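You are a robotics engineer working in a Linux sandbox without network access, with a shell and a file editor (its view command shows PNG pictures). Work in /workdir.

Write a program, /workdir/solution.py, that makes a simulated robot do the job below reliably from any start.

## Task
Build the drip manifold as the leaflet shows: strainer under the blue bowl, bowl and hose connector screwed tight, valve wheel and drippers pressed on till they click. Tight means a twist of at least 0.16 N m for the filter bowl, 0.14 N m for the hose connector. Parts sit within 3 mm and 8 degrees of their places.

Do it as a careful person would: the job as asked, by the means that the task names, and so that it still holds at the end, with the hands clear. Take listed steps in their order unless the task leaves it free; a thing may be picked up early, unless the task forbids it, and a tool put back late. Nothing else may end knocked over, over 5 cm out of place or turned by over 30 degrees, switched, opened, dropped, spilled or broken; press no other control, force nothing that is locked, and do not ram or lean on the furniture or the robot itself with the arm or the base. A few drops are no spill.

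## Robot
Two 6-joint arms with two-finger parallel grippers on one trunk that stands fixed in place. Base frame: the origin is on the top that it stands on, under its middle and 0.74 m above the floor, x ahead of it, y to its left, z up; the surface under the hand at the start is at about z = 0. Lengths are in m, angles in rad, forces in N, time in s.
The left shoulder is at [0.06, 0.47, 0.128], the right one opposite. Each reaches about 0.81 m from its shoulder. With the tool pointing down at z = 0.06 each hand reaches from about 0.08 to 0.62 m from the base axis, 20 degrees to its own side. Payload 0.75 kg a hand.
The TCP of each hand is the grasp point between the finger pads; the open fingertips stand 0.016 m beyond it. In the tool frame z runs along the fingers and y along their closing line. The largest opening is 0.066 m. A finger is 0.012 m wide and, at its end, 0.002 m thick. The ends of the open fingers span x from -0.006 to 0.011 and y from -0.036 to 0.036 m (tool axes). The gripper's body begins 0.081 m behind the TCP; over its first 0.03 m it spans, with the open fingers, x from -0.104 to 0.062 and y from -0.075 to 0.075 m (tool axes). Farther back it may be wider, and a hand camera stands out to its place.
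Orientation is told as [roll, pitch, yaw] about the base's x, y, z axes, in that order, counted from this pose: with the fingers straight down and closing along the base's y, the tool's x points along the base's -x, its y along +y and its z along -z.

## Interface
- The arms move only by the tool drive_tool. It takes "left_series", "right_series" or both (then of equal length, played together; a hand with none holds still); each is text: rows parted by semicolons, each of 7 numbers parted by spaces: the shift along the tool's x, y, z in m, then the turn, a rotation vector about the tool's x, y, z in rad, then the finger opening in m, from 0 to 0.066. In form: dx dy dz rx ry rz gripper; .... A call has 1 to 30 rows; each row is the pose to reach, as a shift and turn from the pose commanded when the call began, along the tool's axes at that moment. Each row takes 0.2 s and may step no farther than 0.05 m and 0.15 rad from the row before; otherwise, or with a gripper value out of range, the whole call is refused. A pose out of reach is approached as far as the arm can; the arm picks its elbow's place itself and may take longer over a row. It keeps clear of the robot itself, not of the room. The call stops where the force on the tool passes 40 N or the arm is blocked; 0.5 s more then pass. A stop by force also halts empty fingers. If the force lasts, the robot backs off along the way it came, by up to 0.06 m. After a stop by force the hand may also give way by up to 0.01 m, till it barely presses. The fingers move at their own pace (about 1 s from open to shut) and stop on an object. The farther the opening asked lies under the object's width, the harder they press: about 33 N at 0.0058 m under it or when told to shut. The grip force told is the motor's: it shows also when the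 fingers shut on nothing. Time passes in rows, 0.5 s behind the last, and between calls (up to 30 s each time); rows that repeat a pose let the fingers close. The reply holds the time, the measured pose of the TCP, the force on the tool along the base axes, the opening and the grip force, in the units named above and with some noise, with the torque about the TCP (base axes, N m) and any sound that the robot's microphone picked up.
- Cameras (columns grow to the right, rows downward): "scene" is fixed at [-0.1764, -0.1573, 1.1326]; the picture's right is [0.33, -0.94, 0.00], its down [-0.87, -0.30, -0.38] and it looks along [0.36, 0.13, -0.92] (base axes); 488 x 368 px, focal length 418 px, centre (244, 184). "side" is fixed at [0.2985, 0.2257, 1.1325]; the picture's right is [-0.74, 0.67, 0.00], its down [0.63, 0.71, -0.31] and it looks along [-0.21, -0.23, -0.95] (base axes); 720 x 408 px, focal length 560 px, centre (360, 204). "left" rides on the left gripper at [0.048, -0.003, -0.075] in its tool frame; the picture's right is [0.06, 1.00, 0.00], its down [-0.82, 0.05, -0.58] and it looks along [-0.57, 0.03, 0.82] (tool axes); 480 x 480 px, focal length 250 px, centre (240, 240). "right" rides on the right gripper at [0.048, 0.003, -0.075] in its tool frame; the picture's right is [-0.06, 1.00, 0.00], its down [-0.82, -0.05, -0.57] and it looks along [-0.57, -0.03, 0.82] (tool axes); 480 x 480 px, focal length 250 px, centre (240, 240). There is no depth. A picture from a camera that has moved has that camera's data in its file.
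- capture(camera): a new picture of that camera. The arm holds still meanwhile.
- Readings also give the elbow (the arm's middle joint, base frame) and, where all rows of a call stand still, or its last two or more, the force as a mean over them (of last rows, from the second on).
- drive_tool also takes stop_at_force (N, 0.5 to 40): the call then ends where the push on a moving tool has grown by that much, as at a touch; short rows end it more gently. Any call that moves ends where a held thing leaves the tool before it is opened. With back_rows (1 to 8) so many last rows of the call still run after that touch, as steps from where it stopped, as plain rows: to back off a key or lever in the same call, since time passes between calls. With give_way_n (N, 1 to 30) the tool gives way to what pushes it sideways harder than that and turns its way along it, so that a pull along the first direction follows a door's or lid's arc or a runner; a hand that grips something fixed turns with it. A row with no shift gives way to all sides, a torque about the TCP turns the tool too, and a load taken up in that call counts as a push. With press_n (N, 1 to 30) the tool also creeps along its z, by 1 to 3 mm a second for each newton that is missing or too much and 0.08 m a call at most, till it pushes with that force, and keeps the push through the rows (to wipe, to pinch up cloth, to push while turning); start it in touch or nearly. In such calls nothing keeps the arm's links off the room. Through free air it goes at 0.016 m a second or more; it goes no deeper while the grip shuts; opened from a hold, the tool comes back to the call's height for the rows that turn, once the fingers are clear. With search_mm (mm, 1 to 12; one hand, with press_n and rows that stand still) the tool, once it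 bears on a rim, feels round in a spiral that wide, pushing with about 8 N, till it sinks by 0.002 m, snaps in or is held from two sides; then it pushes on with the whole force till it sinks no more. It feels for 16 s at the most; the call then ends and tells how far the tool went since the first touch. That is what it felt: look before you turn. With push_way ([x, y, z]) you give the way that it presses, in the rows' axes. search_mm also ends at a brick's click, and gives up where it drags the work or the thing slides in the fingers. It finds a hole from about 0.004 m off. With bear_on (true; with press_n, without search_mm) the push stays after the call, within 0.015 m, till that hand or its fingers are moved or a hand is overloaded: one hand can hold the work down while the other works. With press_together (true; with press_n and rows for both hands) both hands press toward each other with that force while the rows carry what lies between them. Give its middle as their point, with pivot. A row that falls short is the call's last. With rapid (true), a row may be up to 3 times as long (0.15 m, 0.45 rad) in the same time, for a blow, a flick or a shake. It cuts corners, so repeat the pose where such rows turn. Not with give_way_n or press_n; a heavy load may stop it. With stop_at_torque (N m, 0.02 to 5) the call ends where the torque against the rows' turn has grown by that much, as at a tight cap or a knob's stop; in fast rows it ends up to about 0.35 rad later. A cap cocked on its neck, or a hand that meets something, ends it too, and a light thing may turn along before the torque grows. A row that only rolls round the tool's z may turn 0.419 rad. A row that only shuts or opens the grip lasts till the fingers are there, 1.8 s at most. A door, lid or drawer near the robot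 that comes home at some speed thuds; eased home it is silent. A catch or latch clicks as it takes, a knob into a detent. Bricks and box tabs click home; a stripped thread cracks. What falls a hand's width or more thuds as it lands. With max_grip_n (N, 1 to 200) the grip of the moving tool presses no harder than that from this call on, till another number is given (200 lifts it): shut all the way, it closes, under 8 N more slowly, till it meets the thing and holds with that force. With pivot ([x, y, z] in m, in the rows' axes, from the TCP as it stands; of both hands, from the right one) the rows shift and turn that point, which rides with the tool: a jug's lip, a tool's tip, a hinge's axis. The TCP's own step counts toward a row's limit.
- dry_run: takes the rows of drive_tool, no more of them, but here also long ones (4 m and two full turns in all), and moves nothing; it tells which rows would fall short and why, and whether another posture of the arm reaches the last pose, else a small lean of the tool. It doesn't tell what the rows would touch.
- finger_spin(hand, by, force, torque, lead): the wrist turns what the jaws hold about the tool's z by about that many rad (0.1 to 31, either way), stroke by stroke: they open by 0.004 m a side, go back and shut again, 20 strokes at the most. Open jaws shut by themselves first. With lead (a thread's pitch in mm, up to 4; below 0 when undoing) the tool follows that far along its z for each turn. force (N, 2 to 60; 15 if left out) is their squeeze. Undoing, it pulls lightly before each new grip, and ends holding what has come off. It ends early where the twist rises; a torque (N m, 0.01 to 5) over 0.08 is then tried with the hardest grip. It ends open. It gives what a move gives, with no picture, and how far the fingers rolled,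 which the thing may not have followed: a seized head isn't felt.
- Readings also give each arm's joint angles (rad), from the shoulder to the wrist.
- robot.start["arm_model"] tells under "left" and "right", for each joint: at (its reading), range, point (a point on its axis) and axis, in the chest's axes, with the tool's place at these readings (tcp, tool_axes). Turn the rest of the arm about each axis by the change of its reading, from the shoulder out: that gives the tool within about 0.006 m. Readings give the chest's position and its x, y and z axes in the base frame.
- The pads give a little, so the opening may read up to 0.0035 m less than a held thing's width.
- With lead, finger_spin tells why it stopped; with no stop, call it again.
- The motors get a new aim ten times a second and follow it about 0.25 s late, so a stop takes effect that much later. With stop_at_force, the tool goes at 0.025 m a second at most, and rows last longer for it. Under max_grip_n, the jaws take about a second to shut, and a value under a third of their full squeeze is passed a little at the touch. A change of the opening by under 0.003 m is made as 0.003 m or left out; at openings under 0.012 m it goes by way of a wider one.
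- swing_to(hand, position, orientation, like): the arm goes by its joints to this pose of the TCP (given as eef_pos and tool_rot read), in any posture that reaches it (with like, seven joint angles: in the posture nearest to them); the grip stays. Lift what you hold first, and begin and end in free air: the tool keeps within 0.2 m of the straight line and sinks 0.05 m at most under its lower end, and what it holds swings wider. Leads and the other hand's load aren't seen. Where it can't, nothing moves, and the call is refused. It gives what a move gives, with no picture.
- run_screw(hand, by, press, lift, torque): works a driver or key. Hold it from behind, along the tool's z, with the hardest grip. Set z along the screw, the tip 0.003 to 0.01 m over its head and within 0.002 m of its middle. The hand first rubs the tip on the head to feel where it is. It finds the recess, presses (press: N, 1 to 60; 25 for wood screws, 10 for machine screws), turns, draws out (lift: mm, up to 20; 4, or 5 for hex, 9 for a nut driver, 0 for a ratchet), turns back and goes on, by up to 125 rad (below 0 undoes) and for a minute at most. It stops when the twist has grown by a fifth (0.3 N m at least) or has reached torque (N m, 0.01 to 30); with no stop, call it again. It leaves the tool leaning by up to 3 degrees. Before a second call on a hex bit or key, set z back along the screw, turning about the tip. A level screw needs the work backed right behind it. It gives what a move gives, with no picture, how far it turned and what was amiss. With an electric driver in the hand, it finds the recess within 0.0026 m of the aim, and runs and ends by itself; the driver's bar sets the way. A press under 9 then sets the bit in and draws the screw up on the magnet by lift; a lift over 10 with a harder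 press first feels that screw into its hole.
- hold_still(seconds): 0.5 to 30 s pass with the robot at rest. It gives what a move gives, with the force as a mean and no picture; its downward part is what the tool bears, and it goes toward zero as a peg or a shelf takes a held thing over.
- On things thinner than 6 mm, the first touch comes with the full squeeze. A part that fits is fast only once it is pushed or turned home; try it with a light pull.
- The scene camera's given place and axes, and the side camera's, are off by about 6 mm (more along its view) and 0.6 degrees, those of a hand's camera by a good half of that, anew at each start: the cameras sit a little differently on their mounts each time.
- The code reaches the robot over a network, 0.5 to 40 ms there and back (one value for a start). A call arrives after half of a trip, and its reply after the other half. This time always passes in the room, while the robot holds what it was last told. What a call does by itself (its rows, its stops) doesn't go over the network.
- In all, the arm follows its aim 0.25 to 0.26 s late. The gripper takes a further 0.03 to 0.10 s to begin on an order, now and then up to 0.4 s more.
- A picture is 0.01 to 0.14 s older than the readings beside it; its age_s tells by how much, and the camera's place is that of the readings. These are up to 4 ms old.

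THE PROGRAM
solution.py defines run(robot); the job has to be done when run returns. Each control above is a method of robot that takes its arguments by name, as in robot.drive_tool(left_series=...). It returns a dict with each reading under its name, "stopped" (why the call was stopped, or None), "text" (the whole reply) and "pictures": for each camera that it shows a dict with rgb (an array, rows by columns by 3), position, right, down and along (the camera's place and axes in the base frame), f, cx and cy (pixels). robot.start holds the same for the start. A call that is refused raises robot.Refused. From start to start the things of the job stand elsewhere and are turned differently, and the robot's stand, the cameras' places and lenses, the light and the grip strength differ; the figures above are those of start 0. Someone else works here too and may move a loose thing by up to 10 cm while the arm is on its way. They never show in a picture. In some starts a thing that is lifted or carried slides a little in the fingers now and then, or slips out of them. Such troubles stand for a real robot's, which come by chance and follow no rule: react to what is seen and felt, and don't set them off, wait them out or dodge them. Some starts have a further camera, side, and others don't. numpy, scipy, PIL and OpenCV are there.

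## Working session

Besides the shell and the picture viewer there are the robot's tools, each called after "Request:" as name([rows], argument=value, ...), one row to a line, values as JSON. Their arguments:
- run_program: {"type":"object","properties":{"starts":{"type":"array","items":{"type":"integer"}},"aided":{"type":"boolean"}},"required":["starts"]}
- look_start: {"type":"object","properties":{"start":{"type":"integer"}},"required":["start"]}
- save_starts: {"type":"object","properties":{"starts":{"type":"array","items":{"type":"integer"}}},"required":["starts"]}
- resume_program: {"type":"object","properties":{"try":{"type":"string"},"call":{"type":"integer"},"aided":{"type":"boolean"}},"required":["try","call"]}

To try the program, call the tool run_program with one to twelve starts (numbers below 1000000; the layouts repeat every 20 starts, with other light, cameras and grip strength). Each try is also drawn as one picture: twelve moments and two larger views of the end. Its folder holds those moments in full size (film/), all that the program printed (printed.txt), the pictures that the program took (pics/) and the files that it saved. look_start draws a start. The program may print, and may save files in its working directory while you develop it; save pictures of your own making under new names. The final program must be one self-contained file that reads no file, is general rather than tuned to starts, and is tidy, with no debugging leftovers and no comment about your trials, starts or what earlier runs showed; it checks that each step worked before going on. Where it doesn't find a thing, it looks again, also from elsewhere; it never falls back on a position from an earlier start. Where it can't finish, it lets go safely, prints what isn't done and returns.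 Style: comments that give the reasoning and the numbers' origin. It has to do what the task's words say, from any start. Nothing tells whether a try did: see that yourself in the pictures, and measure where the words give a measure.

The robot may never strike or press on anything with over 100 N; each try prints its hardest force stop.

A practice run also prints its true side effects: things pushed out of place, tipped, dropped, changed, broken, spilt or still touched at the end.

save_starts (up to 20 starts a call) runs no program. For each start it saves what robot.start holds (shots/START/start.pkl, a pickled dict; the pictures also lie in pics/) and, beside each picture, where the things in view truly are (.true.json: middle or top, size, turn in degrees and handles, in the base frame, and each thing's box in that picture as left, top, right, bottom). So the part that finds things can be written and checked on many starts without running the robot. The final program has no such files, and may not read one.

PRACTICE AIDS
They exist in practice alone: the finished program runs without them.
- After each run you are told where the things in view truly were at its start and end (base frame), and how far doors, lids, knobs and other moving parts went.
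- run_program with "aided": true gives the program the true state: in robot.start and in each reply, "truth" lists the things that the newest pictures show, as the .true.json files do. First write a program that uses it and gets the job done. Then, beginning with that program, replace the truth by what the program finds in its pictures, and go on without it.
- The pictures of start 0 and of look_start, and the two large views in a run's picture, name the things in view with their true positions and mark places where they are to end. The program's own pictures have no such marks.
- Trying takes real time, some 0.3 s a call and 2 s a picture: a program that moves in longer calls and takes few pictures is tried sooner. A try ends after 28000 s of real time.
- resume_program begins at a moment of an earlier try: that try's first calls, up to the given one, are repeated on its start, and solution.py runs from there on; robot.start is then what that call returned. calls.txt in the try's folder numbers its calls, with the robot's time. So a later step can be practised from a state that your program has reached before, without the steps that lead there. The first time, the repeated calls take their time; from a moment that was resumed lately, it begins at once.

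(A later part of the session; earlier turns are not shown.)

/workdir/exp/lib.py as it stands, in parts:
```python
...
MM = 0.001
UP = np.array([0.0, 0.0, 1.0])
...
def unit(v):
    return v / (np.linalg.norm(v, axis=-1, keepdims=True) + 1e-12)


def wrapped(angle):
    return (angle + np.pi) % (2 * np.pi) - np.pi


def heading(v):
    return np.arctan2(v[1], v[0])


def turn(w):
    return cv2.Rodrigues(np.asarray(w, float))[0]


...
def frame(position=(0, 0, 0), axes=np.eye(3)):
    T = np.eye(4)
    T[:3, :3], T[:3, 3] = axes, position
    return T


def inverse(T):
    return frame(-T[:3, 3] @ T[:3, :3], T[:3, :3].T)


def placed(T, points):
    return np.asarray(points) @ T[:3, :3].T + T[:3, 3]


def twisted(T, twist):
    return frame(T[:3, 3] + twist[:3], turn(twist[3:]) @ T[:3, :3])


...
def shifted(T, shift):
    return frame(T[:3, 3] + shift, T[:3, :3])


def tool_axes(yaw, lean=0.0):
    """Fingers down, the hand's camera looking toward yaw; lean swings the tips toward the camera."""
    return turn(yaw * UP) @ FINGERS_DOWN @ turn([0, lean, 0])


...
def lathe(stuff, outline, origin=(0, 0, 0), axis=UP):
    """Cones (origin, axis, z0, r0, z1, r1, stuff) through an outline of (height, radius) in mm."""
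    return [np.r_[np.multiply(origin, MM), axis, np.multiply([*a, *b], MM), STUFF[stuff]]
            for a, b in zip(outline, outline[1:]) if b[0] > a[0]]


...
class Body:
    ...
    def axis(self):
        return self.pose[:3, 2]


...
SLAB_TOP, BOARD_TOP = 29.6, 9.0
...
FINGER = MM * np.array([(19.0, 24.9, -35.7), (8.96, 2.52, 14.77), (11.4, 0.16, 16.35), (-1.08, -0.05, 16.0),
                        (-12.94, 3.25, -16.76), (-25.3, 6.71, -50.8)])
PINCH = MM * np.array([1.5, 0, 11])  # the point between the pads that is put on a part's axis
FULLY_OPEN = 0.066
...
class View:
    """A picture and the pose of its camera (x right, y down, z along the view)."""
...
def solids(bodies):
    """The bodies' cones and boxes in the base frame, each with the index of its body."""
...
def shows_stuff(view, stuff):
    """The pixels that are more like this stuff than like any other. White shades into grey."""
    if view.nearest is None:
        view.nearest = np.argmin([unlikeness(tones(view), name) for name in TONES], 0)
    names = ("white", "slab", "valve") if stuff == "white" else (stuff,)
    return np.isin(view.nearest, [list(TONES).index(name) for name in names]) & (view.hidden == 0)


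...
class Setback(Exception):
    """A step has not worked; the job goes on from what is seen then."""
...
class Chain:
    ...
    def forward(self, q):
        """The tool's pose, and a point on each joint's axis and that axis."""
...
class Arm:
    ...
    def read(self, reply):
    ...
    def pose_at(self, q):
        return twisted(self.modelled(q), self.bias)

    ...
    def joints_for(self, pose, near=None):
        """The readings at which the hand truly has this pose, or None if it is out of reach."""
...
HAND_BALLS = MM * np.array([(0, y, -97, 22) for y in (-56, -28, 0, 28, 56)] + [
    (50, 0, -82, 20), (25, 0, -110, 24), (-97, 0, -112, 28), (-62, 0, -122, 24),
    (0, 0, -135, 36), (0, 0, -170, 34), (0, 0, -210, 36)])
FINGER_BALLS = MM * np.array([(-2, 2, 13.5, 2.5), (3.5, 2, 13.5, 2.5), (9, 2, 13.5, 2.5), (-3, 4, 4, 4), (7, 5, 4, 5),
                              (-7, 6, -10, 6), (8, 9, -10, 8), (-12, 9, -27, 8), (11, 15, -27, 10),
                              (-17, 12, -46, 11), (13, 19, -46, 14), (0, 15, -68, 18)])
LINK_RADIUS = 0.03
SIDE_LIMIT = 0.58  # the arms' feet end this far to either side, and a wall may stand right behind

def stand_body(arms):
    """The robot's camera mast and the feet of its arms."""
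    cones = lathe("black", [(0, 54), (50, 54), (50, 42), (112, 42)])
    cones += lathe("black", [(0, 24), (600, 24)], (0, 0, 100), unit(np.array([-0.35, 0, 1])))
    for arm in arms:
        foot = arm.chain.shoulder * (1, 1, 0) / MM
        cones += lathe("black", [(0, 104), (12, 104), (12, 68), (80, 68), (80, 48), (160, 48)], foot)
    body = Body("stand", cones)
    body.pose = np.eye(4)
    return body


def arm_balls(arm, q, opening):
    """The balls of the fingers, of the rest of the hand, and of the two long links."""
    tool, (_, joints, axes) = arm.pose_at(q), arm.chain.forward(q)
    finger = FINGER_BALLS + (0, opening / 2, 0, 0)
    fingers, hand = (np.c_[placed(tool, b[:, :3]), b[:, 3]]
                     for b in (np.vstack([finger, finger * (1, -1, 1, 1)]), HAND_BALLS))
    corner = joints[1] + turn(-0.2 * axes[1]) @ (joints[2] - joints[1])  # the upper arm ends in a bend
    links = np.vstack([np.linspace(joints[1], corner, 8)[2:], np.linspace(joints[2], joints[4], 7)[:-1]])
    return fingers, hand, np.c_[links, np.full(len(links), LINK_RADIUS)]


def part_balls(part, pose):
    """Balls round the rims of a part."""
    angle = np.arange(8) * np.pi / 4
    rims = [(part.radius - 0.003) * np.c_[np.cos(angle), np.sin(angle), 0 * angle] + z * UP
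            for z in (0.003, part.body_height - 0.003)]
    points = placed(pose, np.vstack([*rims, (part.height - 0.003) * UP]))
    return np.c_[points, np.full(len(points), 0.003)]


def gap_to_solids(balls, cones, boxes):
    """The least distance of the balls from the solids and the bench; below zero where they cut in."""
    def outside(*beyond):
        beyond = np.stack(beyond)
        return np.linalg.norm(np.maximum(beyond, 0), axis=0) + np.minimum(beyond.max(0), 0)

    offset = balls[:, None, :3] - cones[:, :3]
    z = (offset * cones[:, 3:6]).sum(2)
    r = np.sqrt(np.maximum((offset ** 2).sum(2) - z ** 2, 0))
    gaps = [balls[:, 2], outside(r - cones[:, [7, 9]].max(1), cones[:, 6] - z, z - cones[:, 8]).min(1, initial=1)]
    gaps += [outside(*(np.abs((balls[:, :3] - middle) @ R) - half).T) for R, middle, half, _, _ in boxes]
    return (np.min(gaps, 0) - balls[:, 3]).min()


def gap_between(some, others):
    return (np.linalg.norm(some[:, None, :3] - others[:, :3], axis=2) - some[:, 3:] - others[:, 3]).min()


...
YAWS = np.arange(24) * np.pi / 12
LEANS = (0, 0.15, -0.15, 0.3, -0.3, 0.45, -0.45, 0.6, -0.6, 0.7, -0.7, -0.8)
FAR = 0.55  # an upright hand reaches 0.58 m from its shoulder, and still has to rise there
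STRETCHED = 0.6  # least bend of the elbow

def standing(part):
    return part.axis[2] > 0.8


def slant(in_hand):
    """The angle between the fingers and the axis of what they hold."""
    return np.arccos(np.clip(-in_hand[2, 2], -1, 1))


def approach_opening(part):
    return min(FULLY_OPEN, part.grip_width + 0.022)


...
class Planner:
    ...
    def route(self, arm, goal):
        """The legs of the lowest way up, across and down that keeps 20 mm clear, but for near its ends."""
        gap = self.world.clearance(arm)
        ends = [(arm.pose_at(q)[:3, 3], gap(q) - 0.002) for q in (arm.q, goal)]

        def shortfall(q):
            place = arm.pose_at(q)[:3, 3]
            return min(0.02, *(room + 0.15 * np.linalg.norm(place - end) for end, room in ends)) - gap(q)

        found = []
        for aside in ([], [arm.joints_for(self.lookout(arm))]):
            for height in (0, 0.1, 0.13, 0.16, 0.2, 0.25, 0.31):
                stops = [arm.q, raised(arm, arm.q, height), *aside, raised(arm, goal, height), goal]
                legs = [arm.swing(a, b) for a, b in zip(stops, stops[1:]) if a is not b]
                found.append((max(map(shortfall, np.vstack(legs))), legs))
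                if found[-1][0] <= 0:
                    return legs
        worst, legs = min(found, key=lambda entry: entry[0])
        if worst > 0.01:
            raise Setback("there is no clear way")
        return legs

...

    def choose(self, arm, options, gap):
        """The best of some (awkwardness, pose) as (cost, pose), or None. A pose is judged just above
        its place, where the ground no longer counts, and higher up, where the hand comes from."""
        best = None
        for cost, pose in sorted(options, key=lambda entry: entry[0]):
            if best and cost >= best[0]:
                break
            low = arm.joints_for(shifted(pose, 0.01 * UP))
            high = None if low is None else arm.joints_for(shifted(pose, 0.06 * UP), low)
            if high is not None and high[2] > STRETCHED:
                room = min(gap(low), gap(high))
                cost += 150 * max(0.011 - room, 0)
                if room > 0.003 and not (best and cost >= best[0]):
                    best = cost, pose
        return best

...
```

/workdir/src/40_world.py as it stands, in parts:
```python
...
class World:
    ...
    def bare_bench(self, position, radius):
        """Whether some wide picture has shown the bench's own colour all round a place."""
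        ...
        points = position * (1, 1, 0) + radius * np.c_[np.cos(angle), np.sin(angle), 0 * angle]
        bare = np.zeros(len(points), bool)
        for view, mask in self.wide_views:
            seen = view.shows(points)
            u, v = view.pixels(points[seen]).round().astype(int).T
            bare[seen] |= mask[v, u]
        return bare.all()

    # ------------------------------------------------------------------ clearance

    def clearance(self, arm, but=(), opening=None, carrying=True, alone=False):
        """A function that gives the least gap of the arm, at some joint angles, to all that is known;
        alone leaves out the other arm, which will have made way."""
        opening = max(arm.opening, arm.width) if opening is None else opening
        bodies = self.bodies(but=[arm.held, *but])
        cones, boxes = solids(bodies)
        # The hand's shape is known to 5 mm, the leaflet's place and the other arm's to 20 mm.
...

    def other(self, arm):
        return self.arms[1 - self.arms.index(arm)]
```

View /workdir/view/a.png

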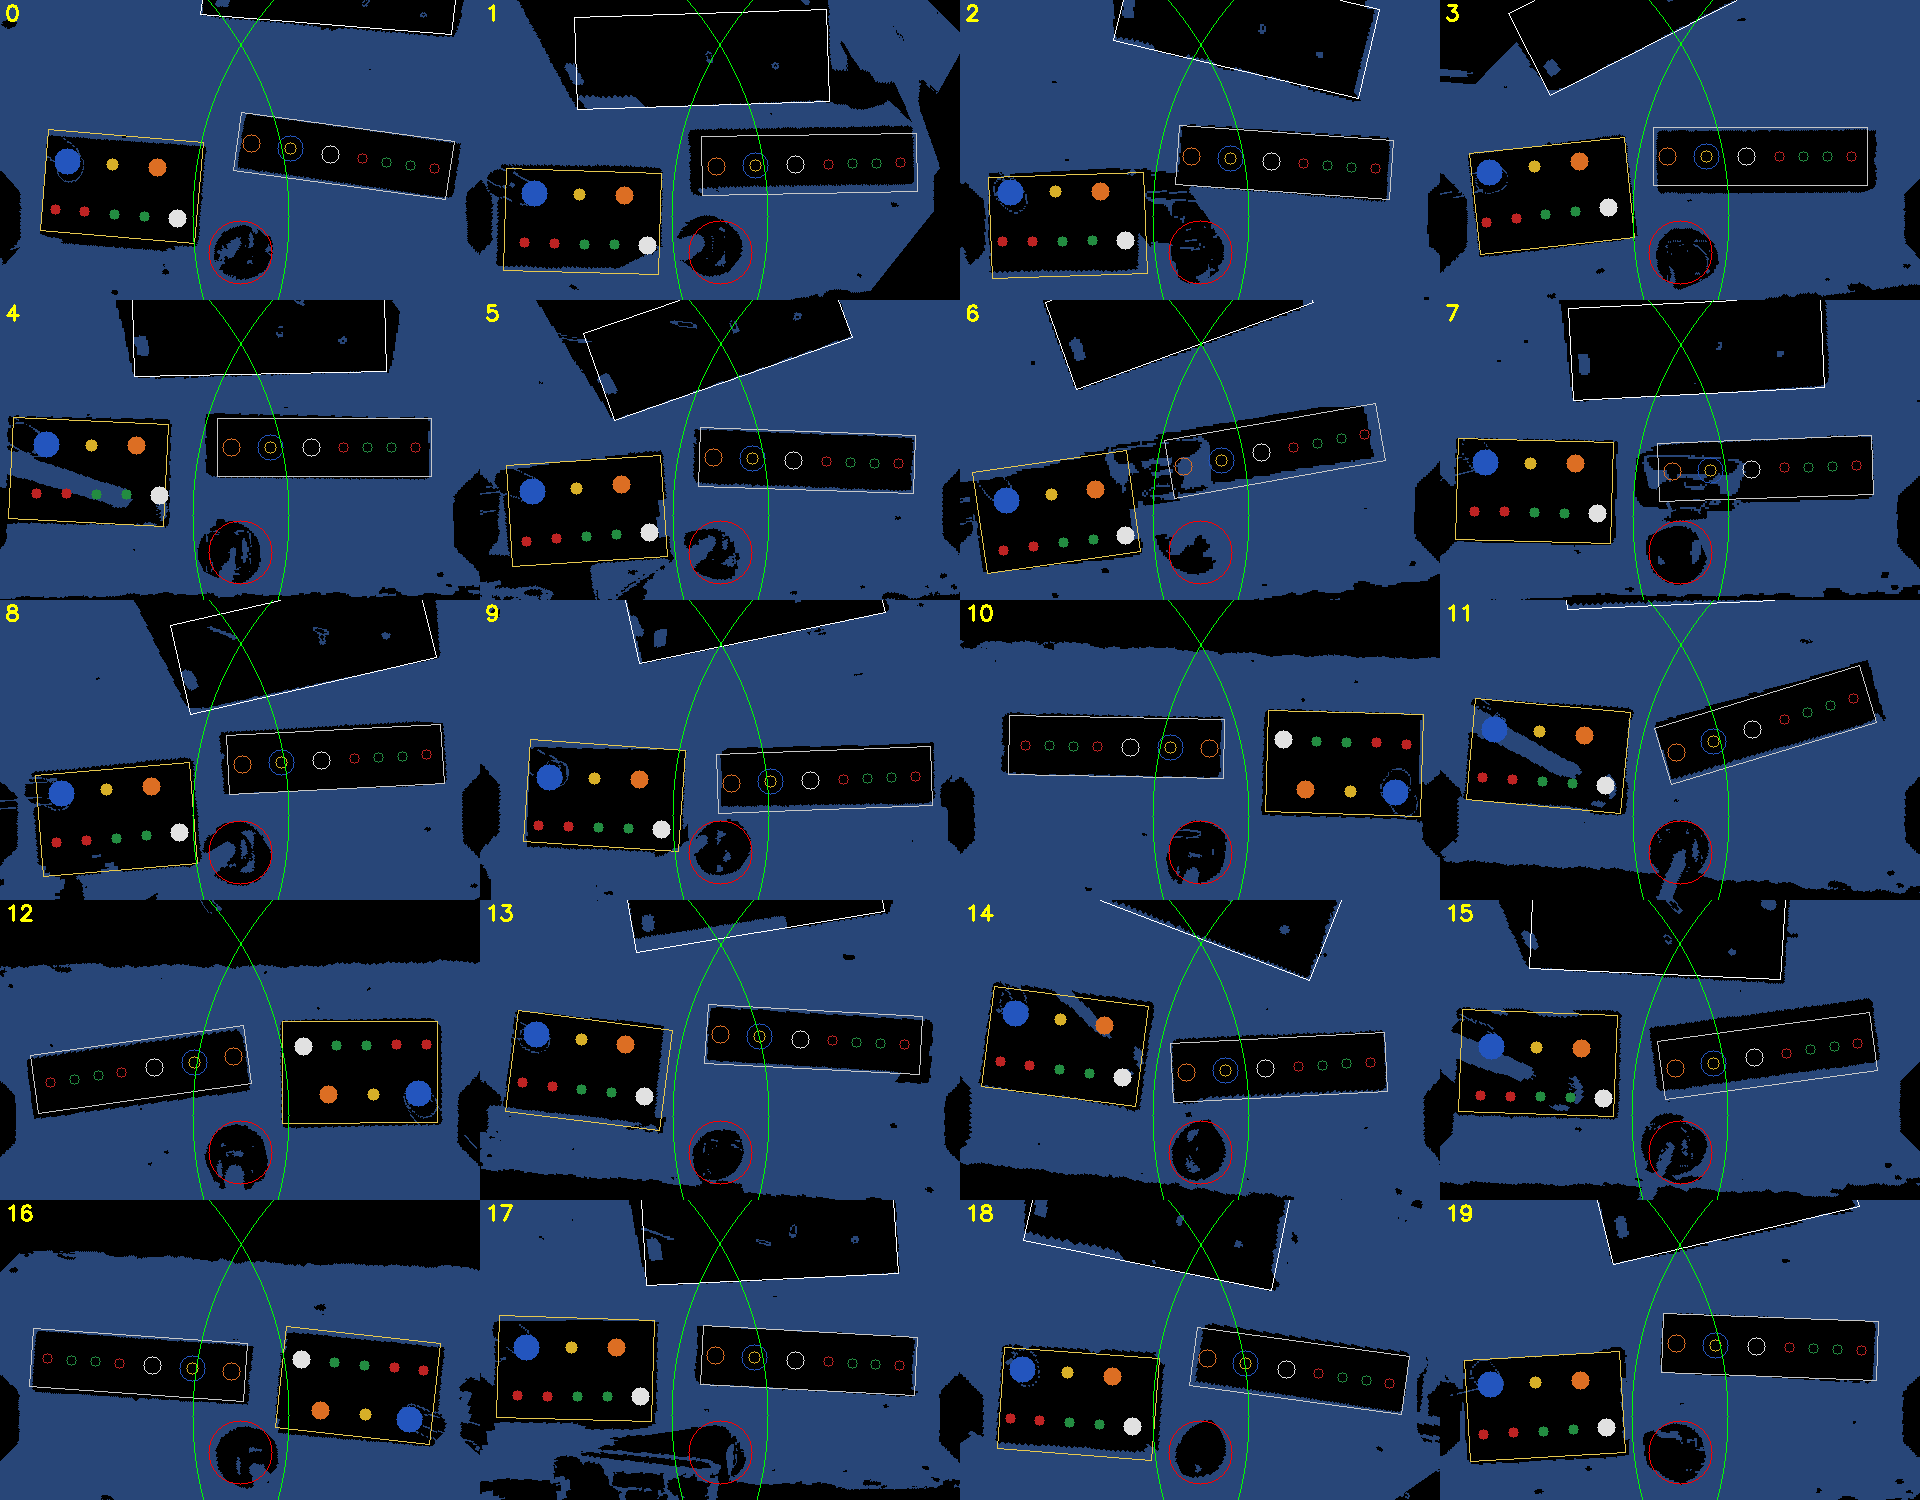

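```bash
cd /workdir && python3 - <<'E'
def sub(f,a,b):
    s=open(f).read(); assert s.count(a)==1,(f,a,s.count(a)); open(f,'w').write(s.replace(a,b))
f='/workdir/src/40_world.py'
s=open(f).read(); a=s.index('    # ------------------------------------------------------------------ clearance'); b=s.index('    def other(')
open(f,'w').write(s[:a]+s[b:])
f='/workdir/src/35_clearance.py'
s=open(f).read(); a=s.index('def arm_balls('); b=s.index('def part_balls(')
s=s[:a]+'''def placed_balls(pose, balls):
    return np.c_[placed(pose, balls[:, :3]), balls[:, 3]]


def hand_balls(opening):
    """The rest of the hand, with 5 mm for the doubt about its shape, and then the fingers."""
    finger = FINGER_BALLS + (0, opening / 2, 0, 0)
    return np.vstack([HAND_BALLS + (0, 0, 0, 0.005), finger, finger * (1, -1, 1, 1)])


def link_balls(arm, q):
    """Five balls of the upper arm, from above its foot to its bend, and six of the forearm."""
    _, joints, axes = arm.chain.forward(q)
    bend = joints[1] + turn(-0.2 * axes[1]) @ (joints[2] - joints[1])
    points = np.vstack([np.linspace(joints[1], bend, 9)[4:], np.linspace(joints[2], joints[4], 7)[:-1]])
    return np.c_[points, np.full(len(points), LINK_RADIUS)]


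'''+s[b:]
s=s.replace('LINK_RADIUS = 0.03\n','LINK_RADIUS = 0.035\n')
s=s.replace('''    return (np.min(gaps, 0) - balls[:, 3]).min()''','''    return (np.min([*gaps, SIDE_LIMIT - np.abs(balls[:, 1])], 0) - balls[:, 3]).min()''')
s+='''

class Clearance:
    """The least gap between an arm, with what it carries, and all else that is known. With an opening
    it is for a plan: the hand is taken as empty, and the other arm will have made way."""

    def __init__(self, world, arm, but=(), opening=None):
        self.arm = arm
        bodies = world.bodies(but=[arm.held, *but])
        self.cones, boxes = solids(bodies)
        # The leaflet's place, and the other arm's, are known to 20 mm.
        self.boxes = [(R, middle, half + 0.02 * (bodies[i] is world.leaflet), stuff, i)
                      for R, middle, half, stuff, i in boxes]
        self.hand, self.others = hand_balls(opening or max(arm.opening, arm.width)), None
        if opening is None:
            other = world.other(arm)
            self.others = np.vstack([placed_balls(other.pose, hand_balls(FULLY_OPEN)), link_balls(other, other.q)])
            if arm.held:
                self.hand = np.vstack([self.hand, part_balls(arm.held, arm.held.in_hand)])

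    def of_balls(self, balls):
        gap = gap_to_solids(balls, self.cones, self.boxes)
        return gap if self.others is None else min(gap, gap_between(balls, self.others) - 0.02)

    def of_hand(self, pose):
        return self.of_balls(placed_balls(pose, self.hand))

    def __call__(self, q):
        hand, links = placed_balls(self.arm.pose_at(q), self.hand), link_balls(self.arm, q)
        return min(self.of_balls(np.vstack([hand, links])), gap_between(hand, links[:5]))
'''
s=s.replace('SIDE_LIMIT = 0.58','SIDE_LIMIT = 0.59')
s=s.replace('''cones += lathe("black", [(0, 24), (600, 24)]''','''cones += lathe("black", [(0, 30), (600, 30)]''')
open(f,'w').write(s)
f='/workdir/src/45_plans.py'
s=open(f).read(); a=s.index('    def choose(')
s=s[:a]+'''    def choose(self, arm, options, gap, limit=np.inf):
        """The best of some (awkwardness, pose) as (cost, pose), or None. A pose is judged 15 mm above
        its place, where the ground no longer counts; every mm of room less than that costs as much as
        a lean of 4 degrees."""
        best = None
        for cost, pose in sorted(options, key=lambda entry: entry[0]):
            if cost >= limit:
                break
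            low = shifted(pose, 0.015 * UP)
            room = min(gap.of_hand(low), gap.of_hand(pose) + 0.013, gap.of_hand(shifted(pose, 0.05 * UP)))
            q = arm.joints_for(low) if room > 0.002 and cost + 150 * (0.015 - room) < limit else None
            if q is not None and q[2] > STRETCHED and gap(q) > 0.002:
                cost += 150 * max(0.015 - min(room, gap(q)), 0) + 2 * max(1 - q[2], 0)
                if cost < limit:
                    limit, _ = best = cost, pose
        return best

    def askew(self, arm, pose):
        """A hand is handiest with its camera looking away from the shoulder."""
        return 0.2 * abs(wrapped(heading(pose[:3, 1]) - np.pi / 2 - heading(pose[:3, 3] - arm.chain.shoulder)))

    def grip_pose(self, part, axes, ground):
        """The pads on the part's grip, or as near as leaves 3.5 mm under the fingertips' corners."""
        pose = frame(placed(part.pose, part.grip_height * UP) - axes @ PINCH, axes)
        return shifted(pose, max(ground + 0.0035 - placed(pose, FINGER[2:4])[:, 2].min(), 0) * UP)

    def grip(self, arm, part, most_lean=1.0, limit=np.inf):
        """How to take a part, with the fingers as nearly along its axis as can be."""
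        yaws = YAWS if abs(part.axis[2]) > 0.8 else heading(part.axis) + np.array([0, np.pi])
        ground = self.world.ground(placed(part.pose, part.grip_height * UP))
        poses = [self.grip_pose(part, tool_axes(yaw, lean), ground)
                 for yaw in yaws for lean in LEANS if abs(lean) <= most_lean]
        options = [(self.askew(arm, pose) + 2 * slant(inverse(pose) @ part.pose), pose) for pose in poses]
        return self.choose(arm, options, Clearance(self.world, arm, [part], approach_opening(part)), limit)

    def placing(self, arm, part, in_hand, pose, limit=np.inf):
        """How to hold the hand so that a part has this pose, turned any way about the upright."""
        poses = [twisted(pose, np.r_[0, 0, 0, yaw * UP]) @ inverse(in_hand) for yaw in YAWS]
        gap = Clearance(self.world, arm, [part], part.grip_width + 0.014)
        return self.choose(arm, [(self.askew(arm, pose), pose) for pose in poses], gap, limit)

    def seat(self, part):
        return self.world.manifold.pose @ frame(part.seat)

    def fitters(self, part):
        """The arms that can work at a part's seat, the nearer first."""
        seat = self.seat(part)[:3, 3]
        arms = sorted(self.world.arms, key=lambda arm: arm.reach(seat))
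        return arms[:1] + [arm for arm in arms[1:] if arm.reach(seat) < HANDY]

    def fitting_grip(self, part, limit):
        """The best (cost, arm, pose) that takes a standing part so that it can be fitted, or None."""
        best = None
        for arm in self.fitters(part):
            if arm.reach(part.position) < FAR:
                grip = self.grip(arm, part, MOST_SLANT[part.fit], limit)
                if grip:
                    limit, _, _ = best = grip[0], arm, grip[1]
        return best

    def fetch(self, part):
        """The arm that takes a loose part next, and its pose."""
        best = self.fitting_grip(part, 2.5) if standing(part) else None
        if best is None:
            grips = [(grip[0] + arm.reach(part.position), arm, grip[1])
                     for arm in self.world.arms for grip in [self.grip(arm, part)] if grip]
            if not grips:
                raise Setback("no hand can get at it")
            best = min(grips, key=lambda entry: entry[0])
        return best[1:]

    def spots(self, arm, part):
        """Free places on the bench or the board as (cost, position), the handiest first."""
        world = self.world
        things = solids(world.bodies(but=[part, world.board]))
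        found = []
        for spot in np.mgrid[0.0:0.45:0.02, -0.4:0.41:0.02, 0:1].reshape(3, -1).T:
            reach = max(arm.reach(spot), min(each.reach(spot) for each in self.fitters(part)))
            beyond_board = (np.abs(placed(inverse(world.board.pose), spot)) - world.board.boxes[0][1])[:2].max()
            if 0.25 < reach < FAR and abs(beyond_board) > part.radius + 0.008 and arm.reach(spot) > 0.2:
                spot = spot + (beyond_board < 0) * BOARD_TOP * MM * UP
                room = gap_to_solids(np.r_[spot + 0.07 * UP, 0][None], *things)
                free = gap_to_solids(np.r_[spot + 0.035 * UP, 0][None], *things) > 0.0349
                if free and (beyond_board < 0 or world.bare_bench(spot, part.radius + 0.02)):
                    found.append((5 * max(reach - 0.5, 0) + 20 * (0.07 - room)
                                  + np.linalg.norm(spot[:2] - arm.pose[:2, 3]), spot))
        return sorted(found, key=lambda entry: entry[0])

    def relay(self, arm, part, in_hand):
        """Where to stand a part so that it can be taken and fitted, as its pose and the hand's. One
        that is held upside down is laid on its side instead."""
        rest = np.eye(4)
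        if slant(in_hand) > 2:
            rest = frame(part.radius * UP, turn(np.pi / 2 * unit(np.cross(in_hand[2, :3], UP))))
        before, best, limit = part.pose, None, 6.0
        for cost, spot in self.spots(arm, part)[:60]:
            part.pose = shifted(rest, spot)
            put = self.placing(arm, part, in_hand, part.pose, limit - cost)
            take = put and (self.fitting_grip(part, min(limit - cost - put[0], 2)) if standing(part) else (0,))
            if take:
                limit, best = cost + put[0] + take[0] - 0.1, (part.pose[:3, 3], put[1])
        part.pose = before
        if best is None:
            raise Setback("there is no free place to put it down")
        return best
'''
s=s.replace("gap = self.world.clearance(arm)\n","gap = Clearance(self.world, arm)\n")
s=s.replace('''FAR = 0.55  # an upright hand reaches 0.58 m from its shoulder, and still has to rise there
''','''MOST_SLANT = dict(stand=0.3, screw=0, press=0.3)  # with which a part can still be fitted
HANDY, FAR = 0.53, 0.63  # from the shoulder: for work with the hand upright, and for a leaning grip
''')
open(f,'w').write(s)
E
cat src/[0-9]*.py exp/dbg.py > exp/lib.py
cat > exp/t6.py <<'E'
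import sys; sys.path.insert(0,'/workdir/exp')
from lib import *
np.set_printoptions(suppress=True,linewidth=220,formatter={'float':lambda x:f'{x:.0f}'})
WS=pickle.load(open('exp/layouts.pkl','rb'))
def desc(arm,pose,w,part,op):
    q=arm.joints_for(shifted(pose,0.015*UP)); g=Clearance(w,arm,[part],op)(q)
    yaw=np.degrees(wrapped(heading(pose[:3,1])-np.pi/2-heading(pose[:3,3]-arm.chain.shoulder)))
    lean=np.degrees(np.arcsin(pose[2,0]))
    return f'{arm.side[0]}{arm.reach(pose[:3,3])*100:.0f}/{yaw:.0f}/{lean:.0f}'+(f'/g{g*1000:.0f}' if g<0.0145 else '')
for s in map(int,sys.argv[1:]) if sys.argv[1:] else range(20):
    d=pickle.load(open(f'shots/{s}/start.pkl','rb'))
    class R: pass
    r=R(); r.start=d; w=World(r); t0=time.time(); P=Planner(w)
    for b,T in zip((w.manifold,w.board,w.leaflet,*w.parts),WS[s]): b.pose=T
    w.wide_views=[(x,shows_stuff(x,'bench')) for x in (View(d['pictures']['scene']),View(d['pictures']['side']))]
    print('layout',s)
    sup=min(w.arms,key=lambda a:a.reach(w.board.position))
    parts=w.parts[:4]+sorted(w.parts[4:],key=lambda p:-sup.reach(p.position) if p.pose is not None else 0)
    for p in parts:
        if p.pose is None: print('  ',p.name,'unknown'); continue
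        out=f'   {p.colour:6s}'
        try:
            for k in range(3):
                arm,pose=P.fetch(p); out+=' take '+desc(arm,pose,w,p,approach_opening(p)); ih=inverse(pose)@p.pose
                arm.q=arm.joints_for(pose)
                if arm in P.fitters(p) and slant(ih)<MOST_SLANT[p.fit]+0.08:
                    b=P.placing(arm,p,ih,P.seat(p)); out+=' seat '+(desc(arm,b[1],w,p,p.grip_width+0.014) if b else 'NONE'); break
                b=P.relay(arm,p,ih)
                p.pose=b[1]@ih; out+=f' put {b[0]*1000} '+desc(arm,b[1],w,p,p.grip_width+0.014)
        except Setback as e: out+=f' SETBACK {e}'
        p.on_manifold=frame(p.seat); print(out)
    print('   time',round(time.time()-t0,1))
E
(python3 exp/t6.py 0 1 5 > tmp/a.txt & python3 exp/t6.py 8 9 10 > tmp/b.txt; wait); cat tmp/a.txt tmp/b.txt
```

```text
layout 0
   yellow take l27/-3/0 put [300 0 0] l53/3/0 take r53/-3/0 seat r40/-7/0
   blue   take l21/3/9/g14 put [280 20 0] l50/4/9 take r54/-6/0 seat r40/-7/0
   orange take l34/1/0 seat l51/-7/0
   white  take r57/15/-9 seat r34/-5/-9
   green  take r63/0/-17 seat r21/122/-17
   green  take l26/-1/0 put [300 0 0] l53/3/0 take r53/-3/0 seat r24/-1/0/g7
   red    take l21/-2/9 put [80 100 9] l37/-3/9 take r57/2/-9 seat NONE
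   red    take l17/-4/17 put [100 100 9] l38/-6/17 take r57/4/-9 seat r28/12/-9
   time 18.5
layout 1
   yellow take l24/6/9 put [180 100 0] l39/-3/9 take r58/-3/-9 seat r42/-2/-9
   blue   take l17/2/26 put [20 -140 0] l61/153/26 take r33/-22/0 seat r42/-2/-0
   orange take l31/-6/0 seat l47/6/0
   white  take r59/40/-9/g14 seat r35/0/-9
   green  take l30/-6/0 put [60 120 9] l35/-0/0 take r59/0/-9 seat r23/144/-9
   green  take l25/-4/0 put [60 120 9] l35/-0/0 take r59/0/-9 seat r26/-115/-9
   red    take l20/-2/9 put [60 120 9] l35/15/9 take r59/0/-9 seat NONE
   red    take l16/2/17 put [60 120 9] l35/59/17 take r59/0/-9 seat r30/3/-9
   time 31.8
layout 5
   yellow take l24/4/9 put [200 80 0] l42/-5/9 take r57/-1/-9 seat r43/-4/-9
   blue   take l17/0/26 put [260 -80 0] l58/-155/26 take r44/12/0 seat r43/-4/-0
   orange take l31/5/0 seat l47/1/0
   white  take r59/27/-9 seat r36/-2/-9
   green  take l30/6/0 put [60 120 9] l35/0/0 take r59/-0/-9 seat r23/125/-9
   green  take l25/-7/0 put [60 120 9] l35/0/0 take r59/-0/-9 seat r27/47/-9/g14
   red    take l20/-4/9 put [60 120 9] l35/15/9 take r59/-0/-9 seat NONE
   red    take l16/1/17 put [100 120 9] l36/-6/17 take r59/4/-9 seat r31/0/-9
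   time 29.2
layout 8
   yellow take l25/5/0 put [80 100 9] l37/-3/0 take r57/2/-9 seat r41/1/-9
   blue   take l18/3/17 put [40 -120 0] l59/167/17 take r35/-18/0 seat r41/1/-0
   orange take l33/6/0 seat l48/-7/0
   white  take r57/-63/0/g13 seat r35/4/0
   green  take r63/-3/-17 seat r22/90/-17
   green  take l27/-7/0 put [80 100 9] l37/-3/0 take r57/2/-9 seat r26/-110/-9
   red    take l22/-4/9 put [80 100 9] l37/-3/9 take r57/2/-9 seat NONE
   red    take l17/0/17 put [80 100 9] l37/56/17 take r57/2/-9 seat r29/7/-9
   time 21.8
layout 9
   yellow take l27/1/0 put [220 0 0] l50/-4/0 take r50/4/0 seat r39/-5/0
   blue   take l20/-4/17 put [220 20 0] l48/-5/17 take r52/3/0 seat r39/-5/0
   orange take l34/5/0 seat l49/-4/0
   white  take r57/-167/0 seat r33/-2/0
   green  take r62/-2/-17 seat r20/141/-17
   green  take l27/4/0 put [220 0 0] l50/-4/0 take r50/4/0 seat NONE
   red    take l22/5/9 put [220 0 0] l50/-4/9 take r50/4/0 seat NONE
   red    take l17/5/17 put [220 20 0] l48/-5/17 take r52/3/0 seat r27/0/0
   time 16.8
layout 10
   yellow take r23/-4/9 put [280 0 0] r52/-50/9 take l52/5/0 seat l44/-1/0
   blue   take r16/0/26 put [280 0 0] r52/-79/26 take l52/5/0 seat l44/-1/-0
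   orange take r30/-6/0 seat r47/-2/0
   white  take l62/3/-17 seat l37/-4/-17
   green  take r30/-6/0 put [280 0 0] r52/-20/0 take l52/5/0 seat l25/1/0
   green  take r26/-1/0 put [280 0 0] r52/-20/0 take l52/5/0 seat l29/5/0
   red    take r22/5/0 put [280 0 0] r52/-20/0 take l52/5/0 seat NONE
   red    take r18/-1/9 put [280 0 0] r52/-5/9 take l52/5/0 seat l32/-7/0
   time 20.5
```

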